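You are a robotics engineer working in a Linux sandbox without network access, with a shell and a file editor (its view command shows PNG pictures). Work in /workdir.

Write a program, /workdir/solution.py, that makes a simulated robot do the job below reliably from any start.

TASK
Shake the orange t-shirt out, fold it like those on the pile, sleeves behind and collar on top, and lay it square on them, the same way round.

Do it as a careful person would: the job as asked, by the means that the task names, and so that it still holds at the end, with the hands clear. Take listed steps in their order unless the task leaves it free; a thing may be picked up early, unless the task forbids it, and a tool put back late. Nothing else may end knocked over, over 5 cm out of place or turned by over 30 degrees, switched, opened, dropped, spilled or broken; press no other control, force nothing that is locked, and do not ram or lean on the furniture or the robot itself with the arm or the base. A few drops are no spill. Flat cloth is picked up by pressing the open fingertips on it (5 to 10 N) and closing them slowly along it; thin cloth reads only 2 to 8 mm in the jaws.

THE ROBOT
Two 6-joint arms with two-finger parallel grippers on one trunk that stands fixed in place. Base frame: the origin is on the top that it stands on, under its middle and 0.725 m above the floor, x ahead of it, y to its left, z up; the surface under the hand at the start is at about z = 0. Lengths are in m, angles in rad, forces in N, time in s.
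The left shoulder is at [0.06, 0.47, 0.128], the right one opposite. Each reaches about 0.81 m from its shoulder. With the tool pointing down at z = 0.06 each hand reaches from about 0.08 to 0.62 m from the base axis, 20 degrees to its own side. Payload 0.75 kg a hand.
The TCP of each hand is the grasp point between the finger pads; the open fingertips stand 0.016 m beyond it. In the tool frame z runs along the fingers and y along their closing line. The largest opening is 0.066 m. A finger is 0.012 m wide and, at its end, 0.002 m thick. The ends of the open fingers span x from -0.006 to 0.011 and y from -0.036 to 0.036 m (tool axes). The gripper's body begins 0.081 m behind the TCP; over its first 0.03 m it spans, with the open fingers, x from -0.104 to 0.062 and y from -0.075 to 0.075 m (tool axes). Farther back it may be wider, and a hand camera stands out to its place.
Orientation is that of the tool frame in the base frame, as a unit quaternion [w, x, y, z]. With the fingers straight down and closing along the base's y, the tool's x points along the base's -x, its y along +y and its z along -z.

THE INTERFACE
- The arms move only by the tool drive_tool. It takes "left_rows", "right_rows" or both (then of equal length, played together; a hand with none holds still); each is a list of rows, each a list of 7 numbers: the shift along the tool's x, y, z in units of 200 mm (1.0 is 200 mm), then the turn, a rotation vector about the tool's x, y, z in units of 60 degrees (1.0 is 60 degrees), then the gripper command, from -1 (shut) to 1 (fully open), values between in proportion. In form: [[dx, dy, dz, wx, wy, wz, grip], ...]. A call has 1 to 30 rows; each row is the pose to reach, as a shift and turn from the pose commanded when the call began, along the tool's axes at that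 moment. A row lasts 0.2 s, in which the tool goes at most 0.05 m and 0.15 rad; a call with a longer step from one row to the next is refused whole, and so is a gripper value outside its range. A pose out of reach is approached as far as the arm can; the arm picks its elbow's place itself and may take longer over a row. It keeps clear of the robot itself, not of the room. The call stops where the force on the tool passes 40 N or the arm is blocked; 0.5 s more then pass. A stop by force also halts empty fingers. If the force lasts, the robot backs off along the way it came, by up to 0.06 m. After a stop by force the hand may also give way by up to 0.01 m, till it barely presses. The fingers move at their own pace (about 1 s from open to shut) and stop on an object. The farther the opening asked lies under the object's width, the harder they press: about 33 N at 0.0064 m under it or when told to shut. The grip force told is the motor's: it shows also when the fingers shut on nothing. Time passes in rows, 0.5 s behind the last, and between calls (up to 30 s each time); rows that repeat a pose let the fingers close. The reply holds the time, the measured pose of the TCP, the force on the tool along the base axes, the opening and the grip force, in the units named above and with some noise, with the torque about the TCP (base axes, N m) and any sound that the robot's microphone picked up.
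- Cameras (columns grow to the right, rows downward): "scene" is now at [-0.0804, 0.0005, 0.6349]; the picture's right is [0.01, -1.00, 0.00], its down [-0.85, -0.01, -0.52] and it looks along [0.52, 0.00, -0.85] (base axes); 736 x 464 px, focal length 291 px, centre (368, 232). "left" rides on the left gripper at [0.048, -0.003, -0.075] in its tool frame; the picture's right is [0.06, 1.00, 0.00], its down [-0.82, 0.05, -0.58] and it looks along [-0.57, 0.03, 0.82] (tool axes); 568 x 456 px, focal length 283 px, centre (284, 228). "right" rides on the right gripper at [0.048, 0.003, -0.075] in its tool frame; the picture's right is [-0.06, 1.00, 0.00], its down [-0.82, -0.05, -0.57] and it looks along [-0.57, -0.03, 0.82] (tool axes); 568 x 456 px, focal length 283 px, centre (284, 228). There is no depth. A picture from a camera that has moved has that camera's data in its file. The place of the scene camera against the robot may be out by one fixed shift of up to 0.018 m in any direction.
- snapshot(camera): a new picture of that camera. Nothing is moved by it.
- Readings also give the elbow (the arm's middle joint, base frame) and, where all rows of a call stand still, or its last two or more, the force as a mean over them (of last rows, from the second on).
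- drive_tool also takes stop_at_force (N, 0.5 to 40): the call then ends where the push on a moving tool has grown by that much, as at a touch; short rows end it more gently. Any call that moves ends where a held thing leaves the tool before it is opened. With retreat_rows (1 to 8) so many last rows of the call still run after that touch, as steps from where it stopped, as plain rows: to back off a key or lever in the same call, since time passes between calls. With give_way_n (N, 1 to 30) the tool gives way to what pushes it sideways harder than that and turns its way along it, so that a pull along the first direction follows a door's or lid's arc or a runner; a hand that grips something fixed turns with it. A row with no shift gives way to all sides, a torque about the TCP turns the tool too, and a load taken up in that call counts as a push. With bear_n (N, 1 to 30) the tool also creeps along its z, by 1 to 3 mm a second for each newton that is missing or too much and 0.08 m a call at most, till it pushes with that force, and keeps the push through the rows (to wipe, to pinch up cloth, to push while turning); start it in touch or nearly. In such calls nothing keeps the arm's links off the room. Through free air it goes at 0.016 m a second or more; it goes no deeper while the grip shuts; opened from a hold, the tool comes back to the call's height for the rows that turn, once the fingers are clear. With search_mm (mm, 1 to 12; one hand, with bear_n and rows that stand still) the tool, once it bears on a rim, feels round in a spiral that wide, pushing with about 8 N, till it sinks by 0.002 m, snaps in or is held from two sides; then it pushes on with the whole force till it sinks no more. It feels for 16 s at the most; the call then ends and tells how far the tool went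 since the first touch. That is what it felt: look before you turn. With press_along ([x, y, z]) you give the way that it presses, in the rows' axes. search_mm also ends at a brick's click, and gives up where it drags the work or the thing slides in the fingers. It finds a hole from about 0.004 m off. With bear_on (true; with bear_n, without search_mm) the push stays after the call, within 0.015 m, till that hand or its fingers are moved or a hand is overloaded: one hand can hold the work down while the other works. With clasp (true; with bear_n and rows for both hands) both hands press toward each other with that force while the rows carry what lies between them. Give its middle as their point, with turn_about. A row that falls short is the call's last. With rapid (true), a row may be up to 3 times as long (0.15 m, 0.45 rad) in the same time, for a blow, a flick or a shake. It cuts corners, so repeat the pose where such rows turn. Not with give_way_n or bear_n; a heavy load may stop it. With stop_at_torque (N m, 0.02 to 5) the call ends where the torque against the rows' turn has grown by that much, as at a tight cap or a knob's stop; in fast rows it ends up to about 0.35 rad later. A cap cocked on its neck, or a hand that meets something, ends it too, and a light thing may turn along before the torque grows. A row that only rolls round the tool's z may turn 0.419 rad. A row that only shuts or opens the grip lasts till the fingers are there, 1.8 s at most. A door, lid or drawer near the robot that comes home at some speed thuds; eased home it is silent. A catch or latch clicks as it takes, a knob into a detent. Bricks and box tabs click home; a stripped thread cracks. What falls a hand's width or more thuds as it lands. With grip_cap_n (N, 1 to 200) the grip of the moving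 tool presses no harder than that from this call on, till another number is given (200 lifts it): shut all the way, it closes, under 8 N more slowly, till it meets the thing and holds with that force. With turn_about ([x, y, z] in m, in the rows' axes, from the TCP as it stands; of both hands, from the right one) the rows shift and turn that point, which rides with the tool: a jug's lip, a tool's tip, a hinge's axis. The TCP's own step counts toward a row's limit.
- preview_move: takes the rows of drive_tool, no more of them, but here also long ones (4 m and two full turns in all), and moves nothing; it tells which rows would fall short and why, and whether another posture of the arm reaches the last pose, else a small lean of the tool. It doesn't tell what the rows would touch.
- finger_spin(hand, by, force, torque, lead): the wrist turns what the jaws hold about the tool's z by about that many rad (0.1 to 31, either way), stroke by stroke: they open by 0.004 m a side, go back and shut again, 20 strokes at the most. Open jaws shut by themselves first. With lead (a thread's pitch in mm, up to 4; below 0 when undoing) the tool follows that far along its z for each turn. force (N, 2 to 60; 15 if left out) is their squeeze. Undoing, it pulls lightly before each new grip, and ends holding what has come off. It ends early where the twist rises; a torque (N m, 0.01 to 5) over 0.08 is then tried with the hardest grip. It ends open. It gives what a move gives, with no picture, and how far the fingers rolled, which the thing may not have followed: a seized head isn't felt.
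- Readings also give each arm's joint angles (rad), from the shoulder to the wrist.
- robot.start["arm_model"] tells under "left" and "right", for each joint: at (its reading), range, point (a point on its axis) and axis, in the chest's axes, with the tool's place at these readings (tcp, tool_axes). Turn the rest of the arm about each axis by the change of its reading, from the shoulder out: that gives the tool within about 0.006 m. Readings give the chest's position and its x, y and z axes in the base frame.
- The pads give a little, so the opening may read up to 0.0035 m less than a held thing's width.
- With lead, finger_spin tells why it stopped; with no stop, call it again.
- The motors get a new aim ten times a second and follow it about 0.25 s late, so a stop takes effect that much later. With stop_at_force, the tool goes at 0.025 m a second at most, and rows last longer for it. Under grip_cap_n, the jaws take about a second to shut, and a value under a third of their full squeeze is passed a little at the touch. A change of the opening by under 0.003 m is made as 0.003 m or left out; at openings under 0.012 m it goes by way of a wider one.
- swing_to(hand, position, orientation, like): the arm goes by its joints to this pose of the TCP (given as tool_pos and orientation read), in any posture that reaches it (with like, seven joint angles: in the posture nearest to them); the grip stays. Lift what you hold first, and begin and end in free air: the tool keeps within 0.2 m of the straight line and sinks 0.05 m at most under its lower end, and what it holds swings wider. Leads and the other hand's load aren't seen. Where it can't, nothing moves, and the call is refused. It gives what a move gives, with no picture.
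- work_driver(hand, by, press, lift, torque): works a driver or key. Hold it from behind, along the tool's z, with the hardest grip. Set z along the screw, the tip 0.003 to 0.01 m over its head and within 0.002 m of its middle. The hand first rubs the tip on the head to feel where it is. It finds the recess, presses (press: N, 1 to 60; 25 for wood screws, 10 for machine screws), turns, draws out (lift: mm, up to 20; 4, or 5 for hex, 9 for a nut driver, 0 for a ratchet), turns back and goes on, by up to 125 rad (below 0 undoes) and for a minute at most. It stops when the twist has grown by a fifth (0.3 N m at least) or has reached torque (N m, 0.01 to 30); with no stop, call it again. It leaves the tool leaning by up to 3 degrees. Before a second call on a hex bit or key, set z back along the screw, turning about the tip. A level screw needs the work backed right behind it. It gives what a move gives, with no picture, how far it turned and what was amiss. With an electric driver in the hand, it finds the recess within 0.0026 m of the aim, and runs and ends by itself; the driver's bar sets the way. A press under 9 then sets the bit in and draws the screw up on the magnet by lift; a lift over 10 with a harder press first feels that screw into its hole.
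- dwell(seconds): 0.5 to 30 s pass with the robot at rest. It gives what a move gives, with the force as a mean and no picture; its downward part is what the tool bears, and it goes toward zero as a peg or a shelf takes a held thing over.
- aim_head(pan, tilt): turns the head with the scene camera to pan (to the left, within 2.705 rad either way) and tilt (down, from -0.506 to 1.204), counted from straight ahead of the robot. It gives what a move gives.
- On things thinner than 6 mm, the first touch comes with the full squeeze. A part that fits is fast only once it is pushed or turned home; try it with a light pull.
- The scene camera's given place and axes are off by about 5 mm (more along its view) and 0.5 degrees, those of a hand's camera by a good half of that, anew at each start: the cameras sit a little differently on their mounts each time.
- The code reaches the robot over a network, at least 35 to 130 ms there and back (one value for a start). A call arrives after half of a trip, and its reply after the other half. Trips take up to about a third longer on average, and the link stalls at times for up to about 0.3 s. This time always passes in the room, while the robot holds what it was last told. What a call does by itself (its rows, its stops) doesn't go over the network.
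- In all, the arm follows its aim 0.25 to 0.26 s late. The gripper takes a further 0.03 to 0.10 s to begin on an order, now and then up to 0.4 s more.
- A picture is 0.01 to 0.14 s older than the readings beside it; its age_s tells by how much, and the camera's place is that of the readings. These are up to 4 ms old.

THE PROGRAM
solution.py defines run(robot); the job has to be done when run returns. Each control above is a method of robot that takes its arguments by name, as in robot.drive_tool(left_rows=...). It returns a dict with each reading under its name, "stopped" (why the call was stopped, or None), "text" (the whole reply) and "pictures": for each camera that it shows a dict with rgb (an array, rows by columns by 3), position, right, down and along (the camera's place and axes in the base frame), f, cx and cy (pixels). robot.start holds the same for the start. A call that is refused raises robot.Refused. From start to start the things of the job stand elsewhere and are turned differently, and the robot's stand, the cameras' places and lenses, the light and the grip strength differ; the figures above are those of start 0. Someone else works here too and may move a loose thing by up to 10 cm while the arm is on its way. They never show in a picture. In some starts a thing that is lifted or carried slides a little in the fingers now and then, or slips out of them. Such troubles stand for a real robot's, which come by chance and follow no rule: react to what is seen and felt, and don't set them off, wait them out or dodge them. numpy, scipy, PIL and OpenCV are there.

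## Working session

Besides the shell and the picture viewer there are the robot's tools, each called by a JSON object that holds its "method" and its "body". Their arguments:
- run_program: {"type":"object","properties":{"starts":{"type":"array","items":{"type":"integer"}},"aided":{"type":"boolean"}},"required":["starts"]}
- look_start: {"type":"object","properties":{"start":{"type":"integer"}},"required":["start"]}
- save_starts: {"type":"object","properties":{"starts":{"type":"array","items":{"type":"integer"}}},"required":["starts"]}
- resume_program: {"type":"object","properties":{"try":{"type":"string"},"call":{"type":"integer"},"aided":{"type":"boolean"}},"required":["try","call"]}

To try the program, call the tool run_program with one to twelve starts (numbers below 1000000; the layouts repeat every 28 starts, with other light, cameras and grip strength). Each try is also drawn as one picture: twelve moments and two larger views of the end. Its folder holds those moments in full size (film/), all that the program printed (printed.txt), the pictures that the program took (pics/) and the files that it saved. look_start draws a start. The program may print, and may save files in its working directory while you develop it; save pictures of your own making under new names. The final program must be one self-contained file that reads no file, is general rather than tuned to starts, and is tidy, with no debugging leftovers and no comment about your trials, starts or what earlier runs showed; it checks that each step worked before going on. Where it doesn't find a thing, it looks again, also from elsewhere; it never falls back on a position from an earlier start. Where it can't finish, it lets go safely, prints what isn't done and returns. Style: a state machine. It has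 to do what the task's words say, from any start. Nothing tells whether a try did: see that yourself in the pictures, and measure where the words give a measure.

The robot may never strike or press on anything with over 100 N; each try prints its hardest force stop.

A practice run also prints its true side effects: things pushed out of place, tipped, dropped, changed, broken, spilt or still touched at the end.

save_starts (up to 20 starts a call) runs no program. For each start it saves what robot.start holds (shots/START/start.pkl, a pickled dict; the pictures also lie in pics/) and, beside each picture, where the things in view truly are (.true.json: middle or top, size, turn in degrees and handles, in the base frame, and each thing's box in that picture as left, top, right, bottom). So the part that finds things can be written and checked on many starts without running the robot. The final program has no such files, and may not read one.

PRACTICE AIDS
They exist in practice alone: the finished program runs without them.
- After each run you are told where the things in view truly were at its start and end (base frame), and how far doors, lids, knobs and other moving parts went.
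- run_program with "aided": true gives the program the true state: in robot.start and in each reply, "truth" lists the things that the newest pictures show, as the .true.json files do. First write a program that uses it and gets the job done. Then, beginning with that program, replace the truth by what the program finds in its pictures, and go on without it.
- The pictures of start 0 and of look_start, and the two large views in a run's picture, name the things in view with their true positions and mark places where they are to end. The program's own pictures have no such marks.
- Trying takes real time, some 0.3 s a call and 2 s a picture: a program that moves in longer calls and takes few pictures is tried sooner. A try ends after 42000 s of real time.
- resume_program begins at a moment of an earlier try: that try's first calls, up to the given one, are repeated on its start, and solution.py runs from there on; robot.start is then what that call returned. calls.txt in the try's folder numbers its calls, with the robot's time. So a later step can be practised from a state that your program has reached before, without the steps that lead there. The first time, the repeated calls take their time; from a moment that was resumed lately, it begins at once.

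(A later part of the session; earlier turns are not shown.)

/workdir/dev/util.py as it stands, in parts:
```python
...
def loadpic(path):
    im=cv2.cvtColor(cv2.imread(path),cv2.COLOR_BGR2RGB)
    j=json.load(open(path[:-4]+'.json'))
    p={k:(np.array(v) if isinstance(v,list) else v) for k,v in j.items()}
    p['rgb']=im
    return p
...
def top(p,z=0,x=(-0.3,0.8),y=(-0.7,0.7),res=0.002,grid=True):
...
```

View /workdir/dev/o1.png

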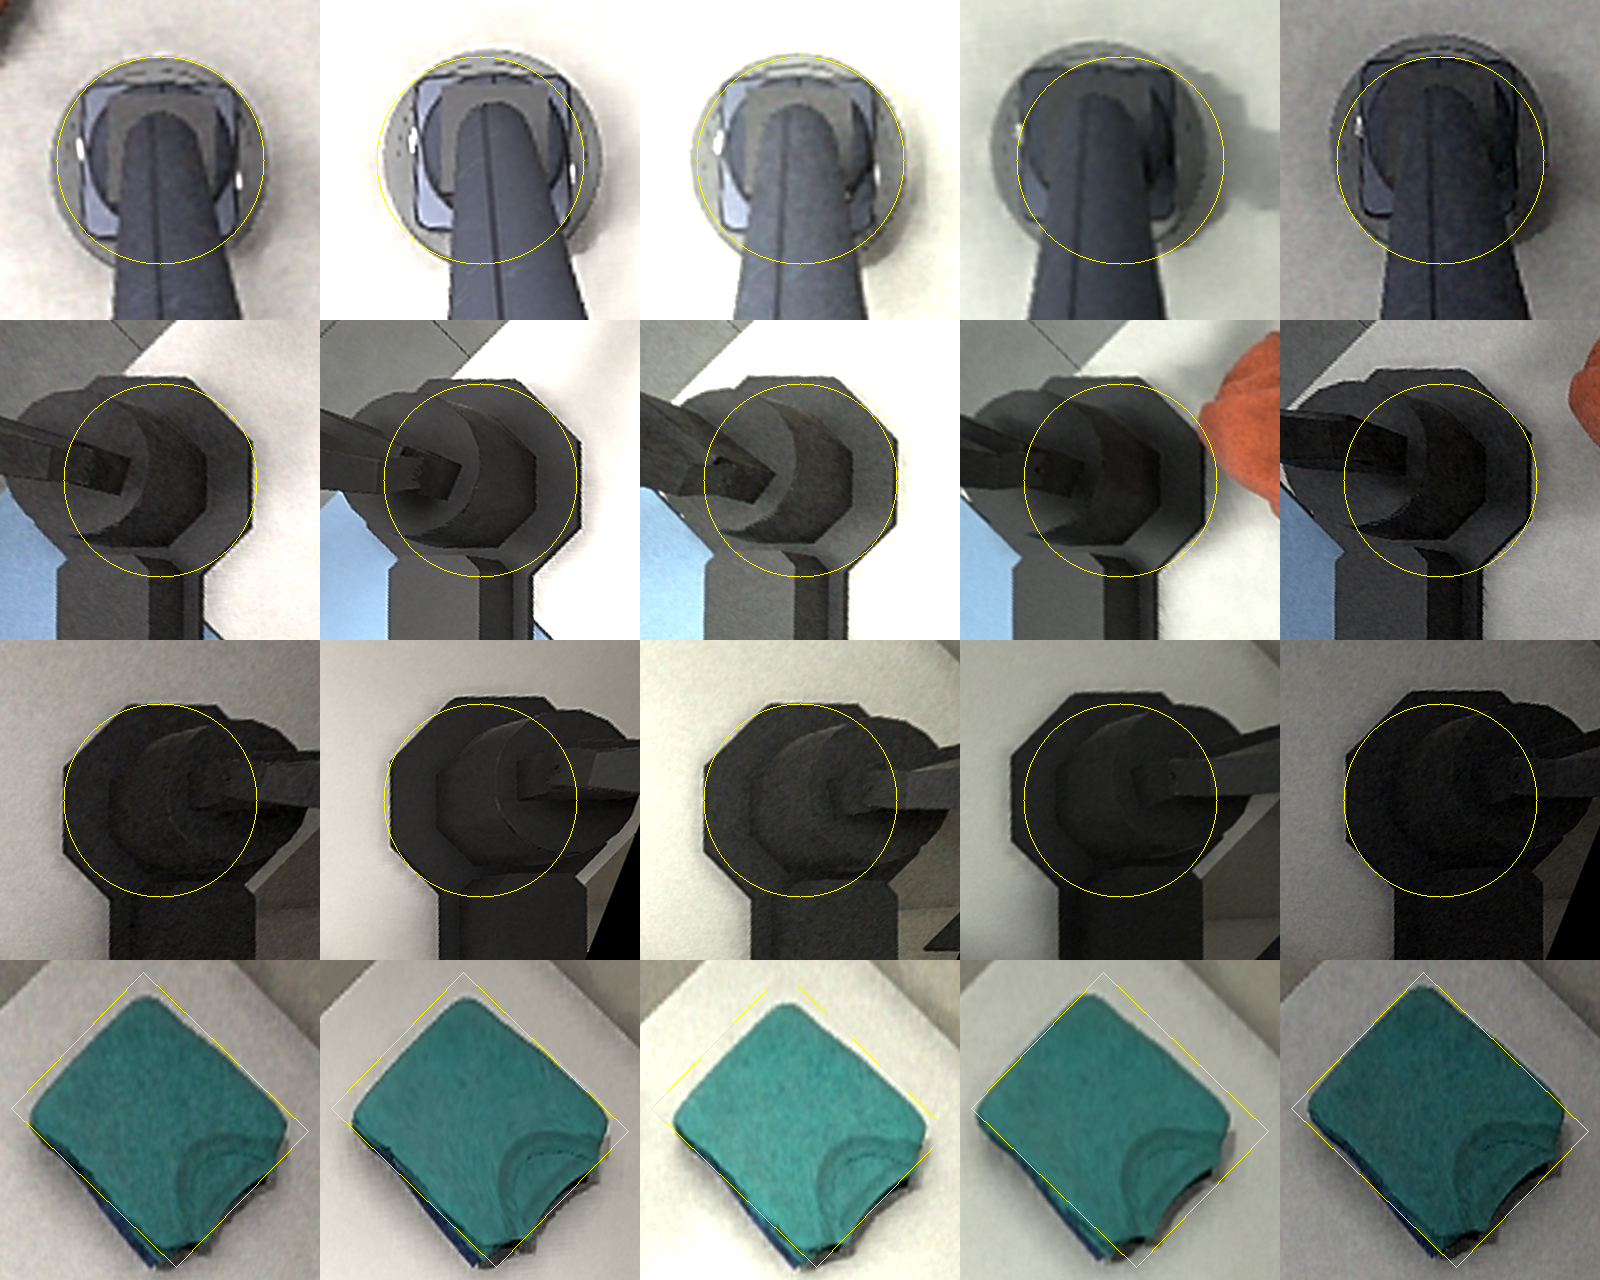

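View /workdir/dev/o2.png

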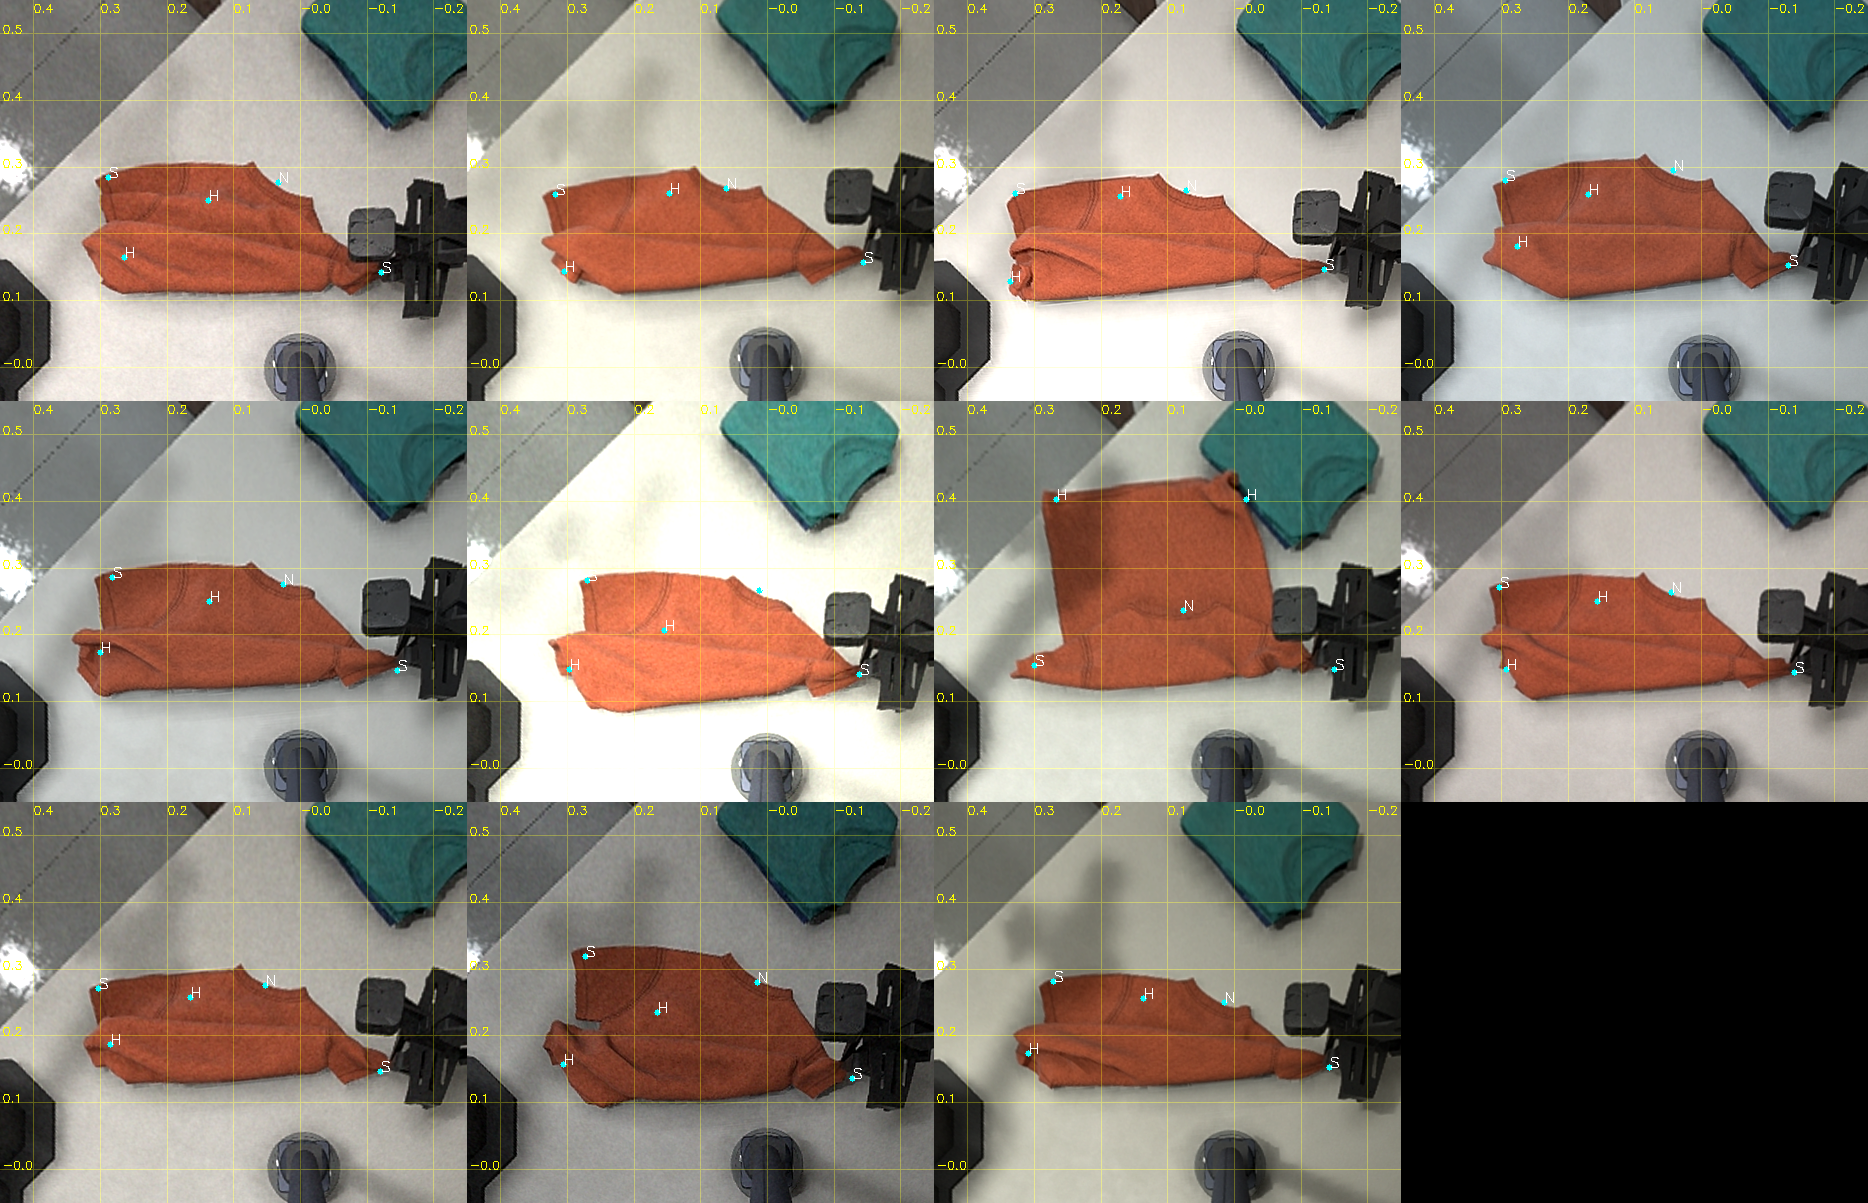

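```bash
cd /workdir/dev; for s in 0 1 2 3 4 5 6 7 8 9 10 11; do echo -n "$s: "; python3 - <<E
import pickle
r=pickle.load(open('../runs/008_start$s/rec.pkl','rb'))
t=0;o=[]
for n,kw,cmd,rep in r:
    if n=='drive_tool':
        h=[x for x in('left','right') if x+'_rows' in kw][0]
        if 'bear_n' in kw or (len(kw[h+'_rows'])==1): o.append(f"{'P' if 'bear_n' in kw else 'J'}{rep['clock']-t:.1f}/{rep[h+'_width']}")
    t=rep['clock']
print(' '.join(o))
E
done; cat fake.py dry.py kin.py; ls ../runs/008_start0 ../runs/008_start0/film; cat ../runs/008_start0/printed.txt
```

```text
0: 1: 2: 3: 4: 5: 6: 7: 8: 9: 10: 11: """Dry-run robot: checks row limits, reach, joint limits and clearances."""
import numpy as np, pickle, math
from scipy.spatial.transform import Rotation as Rot
from kin import ik, SH
class Refused(Exception): pass
def spheres(h,p,R):
    M=R.as_matrix(); out=[]
    for loc,r in [((0,0,0),.015),((0,0,-.04),.03),((0,.045,-.095),.032),((0,-.045,-.095),.032),((-.08,0,-.1),.028),((.045,0,-.085),.022),((0,0,-.14),.04),((0,0,-.2),.04)]:
        out.append((p+M@np.array(loc),r))
    w=p-0.2*M[:,2]; d=w-SH[h]; rr=np.hypot(d[0],d[1]); D=min(np.linalg.norm(d),.605)
    up=np.arctan2(d[2],rr)+np.arccos((.306**2+D*D-.09)/(2*.306*D)); e=SH[h]+.306*np.array([np.cos(up)*d[0]/rr,np.cos(up)*d[1]/rr,np.sin(up)])
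    for t in np.linspace(0,1,7): out.append((e+t*(w-e),.04))
    return np.array([o[0] for o in out]),np.array([o[1] for o in out])
class Fake:
    Refused=Refused
    def __init__(s,sid=0,pics=None):
        s.start=pickle.load(open(f'/workdir/shots/{sid}/start.pkl','rb')); s.pics=pics; s.st=dict(s.start); s.clock=0; s.n=0
        s.p={h:np.array(s.start[h+'_tool_pos']) for h in SH}
        s.R={h:Rot.from_quat(np.roll(s.start[h+'_orientation'],-1)) for h in SH}
    def rep(s):
        s.n+=1
        for h in SH:
            s.st[h+'_tool_pos']=s.p[h].tolist(); s.st[h+'_orientation']=np.roll(s.R[h].as_quat(),1).tolist()
            s.st[h+'_force']=[0,0,0]; s.st[h+'_moment']=[0,0,0]
        s.st['clock']=round(s.clock,1); s.st['stopped']=None
        return dict(s.st)
    def aim_head(s,**k): s.clock+=1; return s.rep()
    def dwell(s,seconds): s.clock+=seconds; return s.rep()
    def snapshot(s,camera):
        r=s.rep()
        if s.pics: r['pictures']={camera:s.pics(camera)}
        return r
    def drive_tool(s,**k):
        hs=[h for h in SH if h+'_rows' in k]; n=len(k[hs[0]+'_rows']); assert n<=30
        p0=dict(s.p); R0=dict(s.R); m=3 if k.get('rapid') else 1; worst={}
        def note(key,val,lim):
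            if val<lim: worst[key]=min(worst.get(key,9),round(float(val),3))
        for i in range(n):
            for h in hs:
                r=np.array(k[h+'_rows'][i]); p=p0[h]+R0[h].apply(r[:3]*.2); R=R0[h]*Rot.from_rotvec(r[3:6]*np.pi/3)
                if np.linalg.norm(p-s.p[h])>.05*m+1e-9 or (R*s.R[h].inv()).magnitude()>.15*m+1e-9: raise Refused(f'row {i} {h}')
                s.p[h]=p; s.R[h]=R; s.st[h+'_width']=max(0.003,(r[6]+1)*.033)
                q=ik(h,p,R); note(h+' reach',.606-q['d'],.012)
                if 'q' in q:
                    note(h+' pitch',q['q'][4],.25); note(h+' pitchmax',2.19-q['q'][4],.05); note(h+' roll',3.0-abs(q['q'][5]),.2); note(h+' elbow',3.1-q['q'][2],.1)
            S={h:spheres(h,s.p[h],s.R[h]) for h in SH}
            note('hands',(np.linalg.norm(S['left'][0][:,None]-S['right'][0][None],axis=2)-S['left'][1][:,None]-S['right'][1][None]).min(),.025)
            for h in hs:
                c,r=S[h]
                note(h+' post',(np.hypot(c[:,0]+.08*np.clip(c[:,2]-.0,0,1)/.63*0.5,c[:,1])-r-.025).min(),.025)
                note(h+' wall',(.57-(c[:,0]-c[:,1])/2**.5-r).min(),.02)
                note(h+' table',(c[2:,2]-r[2:]).min(),.015)
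                b=np.linalg.norm(c[:8]-(SH[h]*[1,1,.4]),axis=1)-r[:8]-.1; note(h+' base',b.min(),.02)
        s.clock+=.2*n+.6
        if 'bear_n' in k:
            for h in hs: s.p[h]=s.p[h]-[0,0,.011]
        if worst: print('  call',s.n+1,worst,{h:np.round(s.p[h],2).tolist() for h in hs})
        return s.rep()
import os; os.chdir('/tmp')
import sys; sys.path.insert(0,'/workdir/dev')
from fake import *
exec(open('/workdir/solution.py').read())
Ls=iter([0.28,0.52]*5); View.hanging_length=lambda s,p: next(Ls)
pts=iter([np.array([[.15,.13]]),np.array([[.22,.0]]),np.array([[.22,.0]]),np.array([[.43,.07]])]*5)
View.cloth_points=lambda s,z=0: next(pts)
f=Fake(0); f.start['truth']=[dict(name='orange',own_corners=[[.14,-.13,0],[.3,0,0],[.4,0,0],[.2,.3,0]],neck=[0,0,0],lies_open=0)]
run(f); print(f.clock, open('log.txt').read().count('\n'))
import numpy as np
from scipy.spatial.transform import Rotation as Rot
SH={'left':np.array([.06,.47,.128]),'right':np.array([.06,-.47,.128])}
def ik(h,p,R):
    """returns (ok, waist, shoulder, elbow, roll, pitch, spin, wrist distance)"""
    M=R.as_matrix(); w=np.array(p)-0.2*M[:,2]-SH[h]
    yaw=np.arctan2(w[1],w[0]); r=np.hypot(w[0],w[1]); d=np.hypot(r,w[2])
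    a,b=0.306,0.3
    if d>a+b: return dict(ok=False,d=round(d,3))
    up=np.arctan2(w[2],r)+np.arccos((a*a+d*d-b*b)/(2*a*d))
    e=np.array([a*np.cos(up),a*np.sin(up)]); fo=np.arctan2(w[2]-e[1],r-e[0])
    sh=np.arctan2(.3,.06)-up; el=(up-fo)+0.197
    F=(Rot.from_euler('z',yaw)*Rot.from_euler('y',-fo)).as_matrix()
    T=F.T@np.c_[M[:,2],M[:,1],-M[:,0]]
    r1,pi,r2=Rot.from_matrix(T).as_euler('XYX')
    if abs(r1)>np.pi/2: r1-=np.sign(r1)*np.pi; pi=-pi; r2-=np.sign(r2)*np.pi
    return dict(ok=bool(-1.81<sh<1.22 and -1.83<pi<2.19),d=round(d,3),q=np.round([yaw,sh,el,r1,pi,r2],2),elbow_z=round(e[1]+.128,2))
if __name__=='__main__':
    exec(open('/workdir/dev/base0.py').read())
    print(ik('left',[0.151,0.1288,0.1975],q2R([-0.001, 0.496, 0.868, 0.01])))
    print(ik('right',[0.3781, -0.2041, 0.1774],q2R([-0.005, -0.377, 0.926, -0.007])))
    for p,t in [([.25,.05,.66],90),([.25,.1,.68],90),([.25,.1,.6],70),([.25,.1,.5],50),([.25,-.1,.15],90),([.25,-.1,.1],60),([.25,-.1,.02],0),([.25,-.15,.02],20),([.25,-.2,.02],35),([.48,-.13,.06],35),([.55,-.0,.06],35)]:
        yaw=np.degrees(np.arctan2(p[1]-.47,p[0]-.06))
        print(p,t,ik('left',p,tool(yaw,t)))
../runs/008_start0:
calls.txt
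film
film.png
log.txt
pics
printed.txt
rec.pkl
solution.py

../runs/008_start0/film:
00_0s.png
01_1s.png
02_13s.png
03_16s.png
04_27s.png
05_34s.png
06_37s.png
07_46s.png
08_47s.png
09_49s.png
10_56s.png
11_56s.pngTraceback (most recent call last):
  File "<stdin>", line 8, in <module>
KeyError: 'clock'
Traceback (most recent call last):
  File "<stdin>", line 8, in <module>
KeyError: 'clock'
Traceback (most recent call last):
  File "<stdin>", line 8, in <module>
KeyError: 'clock'
Traceback (most recent call last):
  File "<stdin>", line 8, in <module>
KeyError: 'clock'
Traceback (most recent call last):
  File "<stdin>", line 8, in <module>
KeyError: 'clock'
Traceback (most recent call last):
  File "<stdin>", line 8, in <module>
KeyError: 'clock'
Traceback (most recent call last):
  File "<stdin>", line 8, in <module>
KeyError: 'clock'
Traceback (most recent call last):
  File "<stdin>", line 8, in <module>
KeyError: 'clock'
Traceback (most recent call last):
  File "<stdin>", line 8, in <module>
KeyError: 'clock'
Traceback (most recent call last):
  File "<stdin>", line 8, in <module>
KeyError: 'clock'
Traceback (most recent call last):
  File "<stdin>", line 8, in <module>
KeyError: 'clock'
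Traceback (most recent call last):
  File "<stdin>", line 8, in <module>
KeyError: 'clock'
```

```bash
cd /workdir/dev; cat > t5.py <<E
import pickle,sys
for s in range(12):
  r=pickle.load(open(f'../runs/008_start{s}/rec.pkl','rb'))
  t=0;o=[]
  for n,kw,cmd,rep in r:
    if n=='drive_tool':
        h=[x for x in('left','right') if x+'_rows' in kw][0]
        if 'bear_n' in kw or (len(kw[h+'_rows'])==1): o.append(f"{'P' if 'bear_n' in kw else 'J'}{rep['clock']-t:.1f}/{rep[h+'_width']}")
    t=rep.get('clock',t)
  print(s,' '.join(o))
print([ (x[0],list(x[3].keys())) for x in r[:3]]); print(r[1][3]['truth'])
E
python3 t5.py
```

```text
0 J5.6/0.0039 P8.3/0.0037 J1.8/0.0504 P3.8/0.0037 J1.9/0.0506
1 J2.0/0.0034 P7.9/0.0033 J1.4/0.0504 P8.6/0.0035 J0.9/0.0032 J0.7/0.0032 J1.9/0.0498
2 J5.5/0.0043 P7.8/0.0038 J1.4/0.0504 P8.4/0.0038 J0.8/0.0034 J0.8/0.0034 J0.8/0.0034 J1.4/0.0497
3 J5.5/0.0042 P8.0/0.0037 J1.4/0.0504 P8.4/0.0048 J1.6/0.0502
4 J5.6/0.0043 P8.4/0.0035 J2.2/0.0495 P3.6/0.0035 J0.9/0.0032 J0.7/0.0032 J1.5/0.0505
5 J1.5/0.0047 P4.0/0.0049 J1.4/0.0505 P8.4/0.0036 J0.8/0.0036 J0.8/0.0036 J0.7/0.0036 J1.4/0.0503
6 J5.6/0.0042 P3.2/0.0033 J1.4/0.0499 P3.8/0.0031 J1.5/0.0504
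7 J1.7/0.0062 P8.4/0.0062 J1.5/0.0502 P8.4/0.0036 J1.0/0.0034 J1.5/0.0
8 J1.9/0.0032 P5.6/0.0034 J1.8/0.0504 P3.8/0.0043 J0.9/0.0038 J0.8/0.0038 J0.8/0.0038 J1.9/0.0504
9 J2.1/0.0033 P8.0/0.0039 J1.5/0.0498 P8.5/0.0048 J2.4/0.0498
10 J5.6/0.004 P7.8/0.0042 J2.2/0.0506 P3.2/0.0037 J0.9/0.0035 J0.8/0.0035 J1.5/0.0497
11 J5.6/0.0035 P4.0/0.0045 J1.5/0.0504 P12.6/0.0042 J1.0/0.0022 J0.8/0.0022 J1.0/0.0024 J1.6/0.0504
[('aim_head', ['stopped', 'clock', 'left_tool_pos', 'left_orientation', 'left_force', 'left_moment', 'left_width', 'left_grasp_force', 'left_joint angles', 'left_elbow', 'right_tool_pos', 'right_orientation', 'right_force', 'right_moment', 'right_width', 'right_grasp_force', 'right_joint angles', 'right_elbow', 'chest position', 'chest axes', 'head pan, tilt', 'truth']), ('snapshot', ['stopped', 'taken', 'truth']), ('drive_tool', ['stopped', 'clock', 'left_tool_pos', 'left_orientation', 'left_force', 'left_moment', 'left_width', 'left_grasp_force', 'left_joint angles', 'left_elbow', 'right_tool_pos', 'right_orientation', 'right_force', 'right_moment', 'right_width', 'right_grasp_force', 'right_joint angles', 'right_elbow', "left joints allow a turn about the tool's z of", "right joints allow a turn about the tool's z of", 'chest position', 'chest axes', 'head pan, tilt', 'truth'])]
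[{'name': 'orange t-shirt', 'centre': [0.133, 0.211, 0.03], 'corners': [[0.106, 0.307, 0.035], [0.038, 0.181, 0.05], [0.215, 0.112, 0.018], [0.22, 0.277, 0.002]], 'top_z': 0.078, 'own_corners': [[0.163, 0.232, 0.002], [0.204, 0.19, 0.002], [0.185, 0.227, 0.023], [0.113, 0.184, 0.001]], 'lies_open': 0.21, 'neck': [0.164, 0.146, 0.003]}]
```

View /workdir/runs/008_start6/film.png

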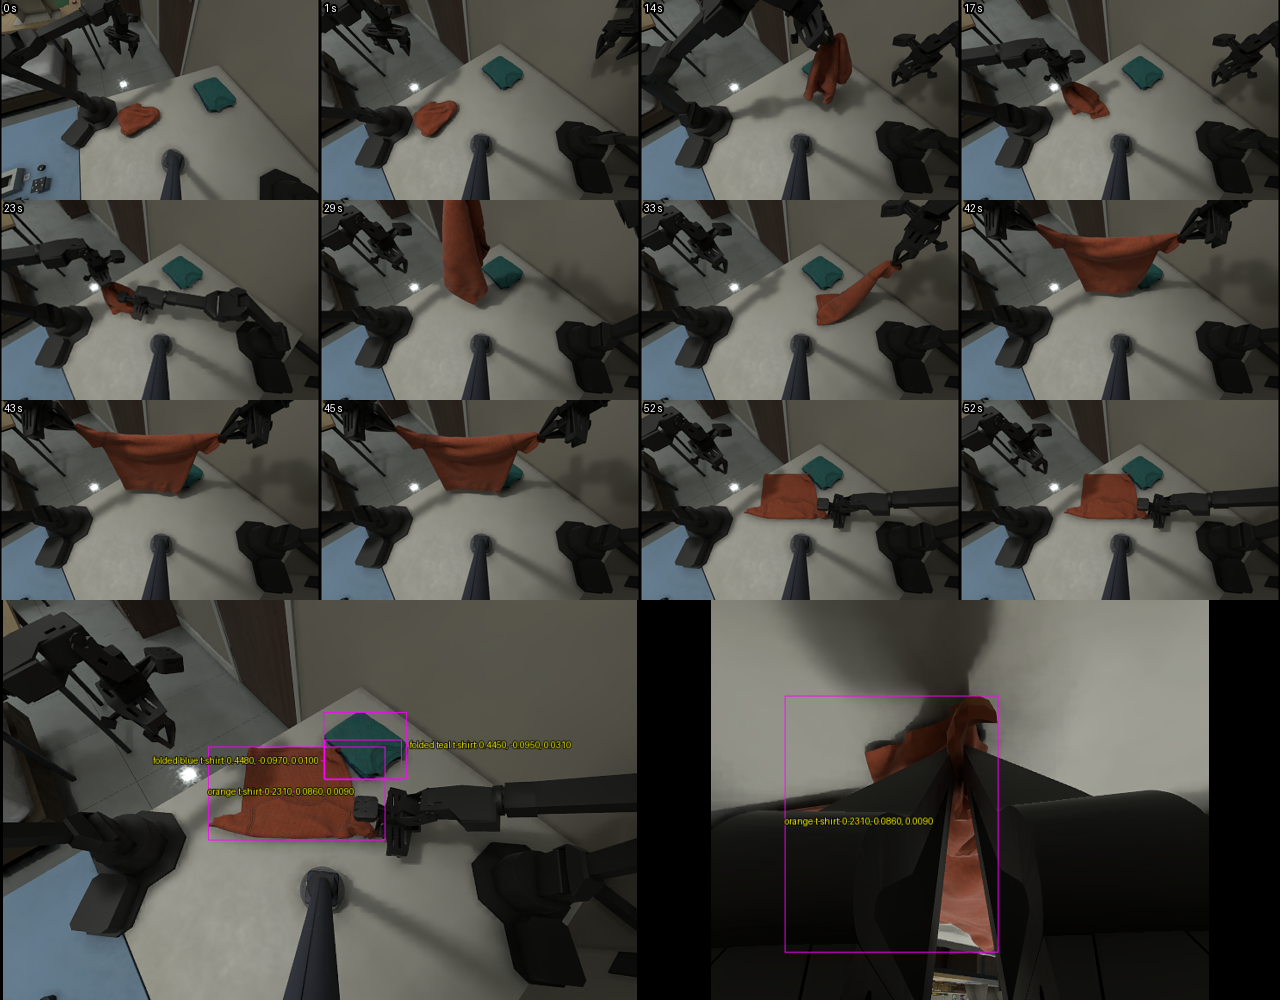

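```bash
cd /workdir/dev; cat > t5.py <<E
import pickle,sys
for s in range(12):
  r=pickle.load(open(f'../runs/008_start{s}/rec.pkl','rb'))
  T=[x[3]['truth'] for x in r if x[0]=='snapshot'][-1][0]
  print(s,T['top_z'],T['lies_open'],T['own_corners'],T['neck'])
E
python3 t5.py; python3 - <<E
import sys; sys.path.insert(0,'/workdir/dev')
from util import *
import glob
fs=sorted(glob.glob('/workdir/runs/008_start6/pics/*_scene.png'))
a=top(loadpic(fs[-1]),0.003,(0.08,0.46),(-0.2,0.38),0.0005,False)
b=cv2.resize(cv2.imread(fs[-3])[60:260,180:520],None,fx=3.4,fy=3.4,interpolation=cv2.INTER_CUBIC)
w=min(a.shape[1],b.shape[1])
cv2.imwrite('/workdir/dev/o.png',np.clip(np.vstack([a[:,:w],b[:,:w]])*1.7,0,255).astype('u1'))
E
```

```text
0 0.049 0.43 [[0.249, 0.138, 0.002], [0.164, 0.264, 0.005], [0.284, 0.287, 0.001], [0.142, -0.123, 0.018]] [0.276, 0.032, 0.002]
1 0.049 0.42 [[0.26, 0.147, 0.008], [0.143, 0.304, 0.018], [0.258, 0.317, 0.002], [0.156, -0.144, 0.033]] [0.267, 0.061, 0.002]
2 0.044 0.42 [[0.256, 0.171, 0.002], [0.128, 0.335, 0.008], [0.26, 0.328, 0.003], [0.146, -0.136, 0.024]] [0.264, 0.072, 0.002]
3 0.047 0.45 [[0.258, 0.169, 0.002], [0.181, 0.275, 0.004], [0.28, 0.294, 0.001], [0.152, -0.131, 0.038]] [0.294, 0.041, 0.002]
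4 0.048 0.44 [[0.249, 0.136, 0.002], [0.173, 0.299, 0.001], [0.285, 0.282, 0.001], [0.146, -0.146, 0.029]] [0.275, 0.025, 0.003]
5 0.051 0.46 [[0.206, 0.154, 0.002], [0.147, 0.297, 0.001], [0.281, 0.269, 0.001], [0.14, -0.138, 0.028]] [0.266, 0.012, 0.003]
6 0.055 0.66 [[0.402, -0.019, 0.047], [0.402, 0.267, 0.012], [0.153, 0.3, 0.02], [0.147, -0.15, 0.026]] [0.236, 0.076, 0.011]
7 0.42 0.14 [[0.256, -0.074, 0.051], [0.3, -0.022, 0.025], [0.249, -0.178, 0.253], [0.241, -0.171, 0.28]] [0.278, -0.114, 0.365]
8 0.049 0.41 [[0.25, 0.155, 0.002], [0.148, 0.292, 0.005], [0.27, 0.302, 0.001], [0.143, -0.14, 0.025]] [0.263, 0.045, 0.002]
9 0.055 0.39 [[0.257, 0.164, 0.002], [0.187, 0.285, 0.007], [0.271, 0.302, 0.005], [0.146, -0.121, 0.036]] [0.275, 0.052, 0.002]
10 0.061 0.52 [[0.234, 0.165, 0.002], [0.156, 0.305, 0.001], [0.318, 0.272, 0.002], [0.136, -0.129, 0.044]] [0.28, 0.015, 0.002]
11 0.046 0.38 [[0.256, 0.136, 0.002], [0.173, 0.309, 0.002], [0.281, 0.271, 0.003], [0.152, -0.143, 0.022]] [0.25, 0.014, 0.002]
```

View /workdir/dev/o.png

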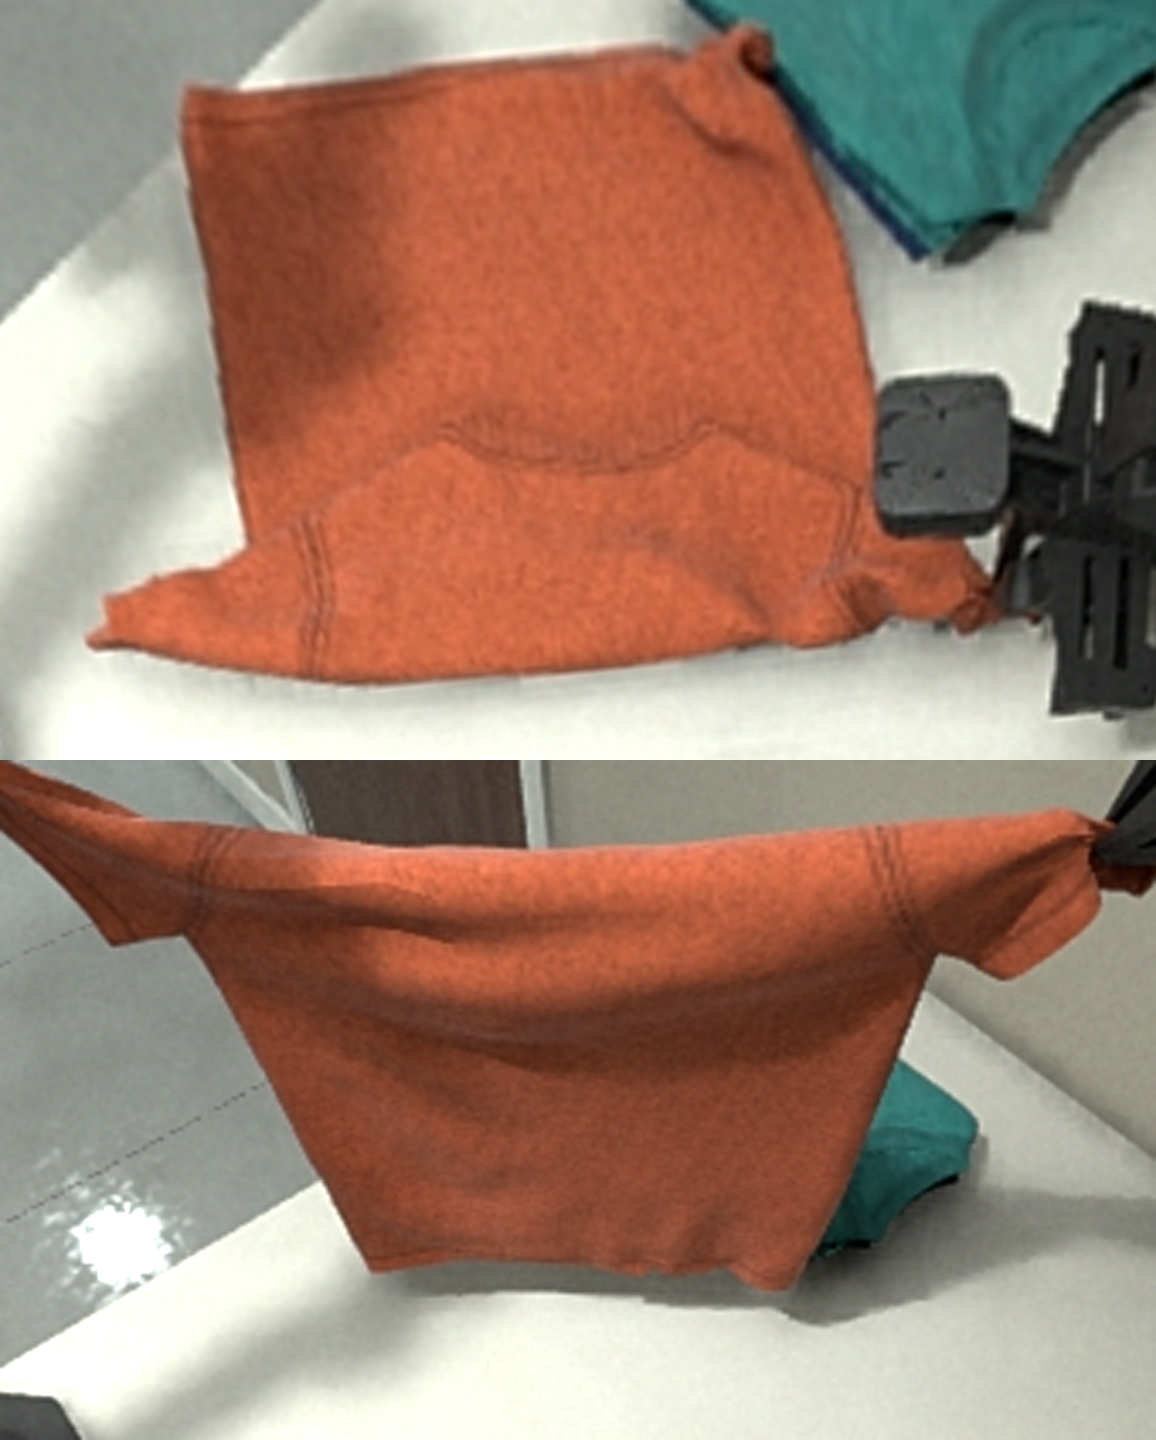

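```bash
cd /workdir/runs; for s in 2 11 7; do echo == $s; grep -A5 bear_n 008_start$s/log.txt | cut -c1-260; done; tail -3 008_start7/log.txt | cut -c1-300; cat ../dev/ids.py | cut -c1-300
```

```text
== 2
  #13 t=26.9 (873s) n=9 bear_n | r [0.166, 0.108, 0.02] F[-2.3, -3.2, 11.1] w0.0038 
PINCH right [0.168 0.106] 0.004 lean 0.09
  #14 t=28.3 (923s) n=1 | l [0.219, 0.27, 0.194] F[1.6, -3.2, 1.0] w0.0504 
  #15 t=30.5 (990s) n=8 rapid | l [0.24, 0.357, 0.241] F[4.5, -4.5, 4.2] w0.0504 | r [0.226, 0.05, 0.563] F[-3.5, -7.2, -9.2] w0.0038 
  #16 t=33.0 (1055s) n=5 rapid | r [0.225, 0.046, 0.568] F[-2.8, -11.1, -13.7] w0.0038 
  #17 snap scene [[0.314, 0.057, 0.251], [0.182, 0.062, 0.08], [0.22, 0.057, 0.108], [0.226, 0.06, 0.558]] [0.299, 0.079, 0.346] 0.12
--
  #22 t=47.7 (1552s) n=9 bear_n | l [0.21, -0.017, 0.02] F[-2.8, 6.0, 10.4] w0.0038 
PINCH left [ 0.21  -0.013] 0.004 lean 0.0
  #23 t=49.7 (1622s) n=7 rapid | l [0.264, 0.304, 0.391] F[-0.7, -1.8, -5.6] w0.0034 | r [0.264, -0.147, 0.392] F[-3.6, -5.5, -8.4] w0.0036 
  #24 snap scene [[0.262, 0.121, 0.155], [0.265, 0.316, 0.289], [0.299, 0.295, 0.176], [0.268, -0.145, 0.379]] [0.299, 0.041, 0.206] 0.17
  #25 t=50.5 (1647s) n=1 | l [0.263, 0.313, 0.396] F[0.2, -4.8, 1.6] w0.0034 | r [0.263, -0.149, 0.394] F[2.7, 8.6, 7.0] w0.0036 
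  #26 t=51.3 (1667s) n=1 | l [0.262, 0.321, 0.398] F[2.8, -6.9, 6.1] w0.0034 | r [0.262, -0.158, 0.394] F[3.7, 9.3, 8.1] w0.0036 
== 11
  #13 t=23.8 (770s) n=9 bear_n | r [0.145, 0.128, 0.021] F[-2.1, 4.3, 10.8] w0.0045 
PINCH right [0.148 0.123] 0.004 lean 0.15
  #14 t=25.3 (830s) n=1 | l [0.219, 0.269, 0.188] F[2.5, -5.3, 1.0] w0.0504 
  #15 t=27.6 (916s) n=8 rapid | l [0.241, 0.36, 0.24] F[3.5, -4.6, 3.1] w0.0504 | r [0.222, 0.049, 0.56] F[-2.7, -5.6, -7.8] w0.0045 
  #16 t=30.1 (988s) n=5 rapid | r [0.225, 0.047, 0.565] F[-3.7, -11.6, -13.4] w0.0045 
  #17 snap scene [[0.27, 0.03, 0.276], [0.193, 0.084, 0.122], [0.24, 0.073, 0.162], [0.232, 0.06, 0.549]] [0.296, 0.022, 0.398] 0.12
--
  #22 t=49.0 (1716s) n=9 bear_n | l [0.215, -0.006, 0.02] F[-1.7, -1.0, 8.9] w0.0042 
PINCH left [ 0.216 -0.003] 0.004 lean 0.0
  #23 t=51.1 (1781s) n=7 rapid | l [0.264, 0.302, 0.391] F[-0.2, -2.3, -4.6] w0.0022 | r [0.262, -0.147, 0.393] F[-2.9, -6.3, -7.8] w0.0043 
  #24 snap scene [[0.263, 0.081, 0.169], [0.27, 0.298, 0.302], [0.315, 0.227, 0.164], [0.269, -0.15, 0.374]] [0.292, -0.022, 0.229] 0.19
  #25 t=52.1 (1817s) n=1 | l [0.263, 0.311, 0.395] F[0.8, -5.2, -0.8] w0.0022 | r [0.263, -0.148, 0.394] F[2.4, 10.0, 8.0] w0.0043 
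  #26 t=52.9 (1837s) n=1 | l [0.262, 0.32, 0.398] F[2.0, -7.1, 1.9] w0.0022 | r [0.262, -0.158, 0.395] F[3.5, 10.5, 6.8] w0.0043 
== 7
  #13 t=24.9 (915s) n=9 bear_n | r [0.195, 0.232, 0.02] F[-0.6, 1.8, 10.1] w0.0062 
PINCH right [0.198 0.223] 0.006 lean 0.72
  #14 t=26.4 (973s) n=1 | l [0.22, 0.27, 0.195] F[0.5, -3.2, -0.8] w0.0502 
  #15 t=28.8 (1076s) n=8 rapid | l [0.24, 0.357, 0.239] F[3.8, -4.0, 4.7] w0.0502 | r [0.223, 0.058, 0.577] F[-4.2, -13.2, -16.4] w0.0047 
  #16 t=31.9 (1201s) n=5 rapid | r [0.227, 0.058, 0.573] F[-3.9, -13.5, -16.3] w0.0047 
  #17 snap scene [[0.19, 0.079, 0.259], [0.297, 0.046, 0.234], [0.236, 0.058, 0.431], [0.241, 0.065, 0.478]] [0.242, 0.096, 0.577] 0.09
--
  #22 t=46.4 (1733s) n=9 bear_n | l [0.23, 0.038, 0.021] F[-3.9, 4.0, 10.2] w0.0036 
PINCH left [0.231 0.041] 0.004 lean 0.0
  #23 t=48.2 (1794s) n=6 rapid | l [0.258, 0.299, 0.39] F[-1.4, -6.3, -4.0] w0.0034 | r [0.262, -0.138, 0.395] F[-3.6, -1.9, -10.4] w0.0047 
  #24 snap scene [[0.244, 0.192, 0.245], [0.292, 0.267, 0.295], [0.293, -0.076, 0.248], [0.269, -0.135, 0.27]] [0.278, -0.081, 0.373] 0.17
  #25 t=49.2 (1832s) n=1 | l [0.257, 0.307, 0.394] F[0.5, -10.1, -0.2] w0.0034 | r [0.26, -0.139, 0.394] F[4.1, 15.2, 8.3] w0.0047 
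  #26 t=50.7 (1881s) n=1 | l [0.26, 0.325, 0.397] F[-0.7, 1.5, -1.3] w0.0 | r [0.265, -0.156, 0.398] F[1.7, 2.4, 4.3] w0.0047 stopped in row 1 (left hand): the held thing left the tool; the commanded pose is now the measured one
  #26 t=50.7 (1881s) n=1 | l [0.26, 0.325, 0.397] F[-0.7, 1.5, -1.3] w0.0 | r [0.265, -0.156, 0.398] F[1.7, 2.4, 4.3] w0.0047 stopped in row 1 (left hand): the held thing left the tool; the commanded pose is now the measured one
TROUBLE stopped in row 1 (left hand): the held thing left the tool; the commanded pose is now the measured one
  #27 snap scene [[0.256, -0.074, 0.051], [0.3, -0.022, 0.025], [0.249, -0.178, 0.253], [0.241, -0.171, 0.28]] [0.278, -0.114, 0.365] 0.14
IDS={0: [0.3348, 0.3858, 0.3, -0.4705], 1: [0.3162, 0.4204, 0.2932, -0.4114], 2: [0.2607, 0.3864, 0.3002, -0.4698], 3: [0.3218, 0.3705, 0.3004, -0.4696], 4: [0.3367, 0.4742, 0.3003, -0.4701], 5: [0.2766, 0.3146, 0.2932, -0.4118], 6: [0.3072, 0.3771, 0.2931, -0.4114], 7: [0.2504, 0.3364, 0.2932, -0.4
def start_id(robot):
    v=np.array(list(robot.start['left_tool_pos'][:2])+list(robot.start['right_tool_pos'][:2]))
    return min(IDS,key=lambda k:np.abs(v-IDS[k]).sum())
```

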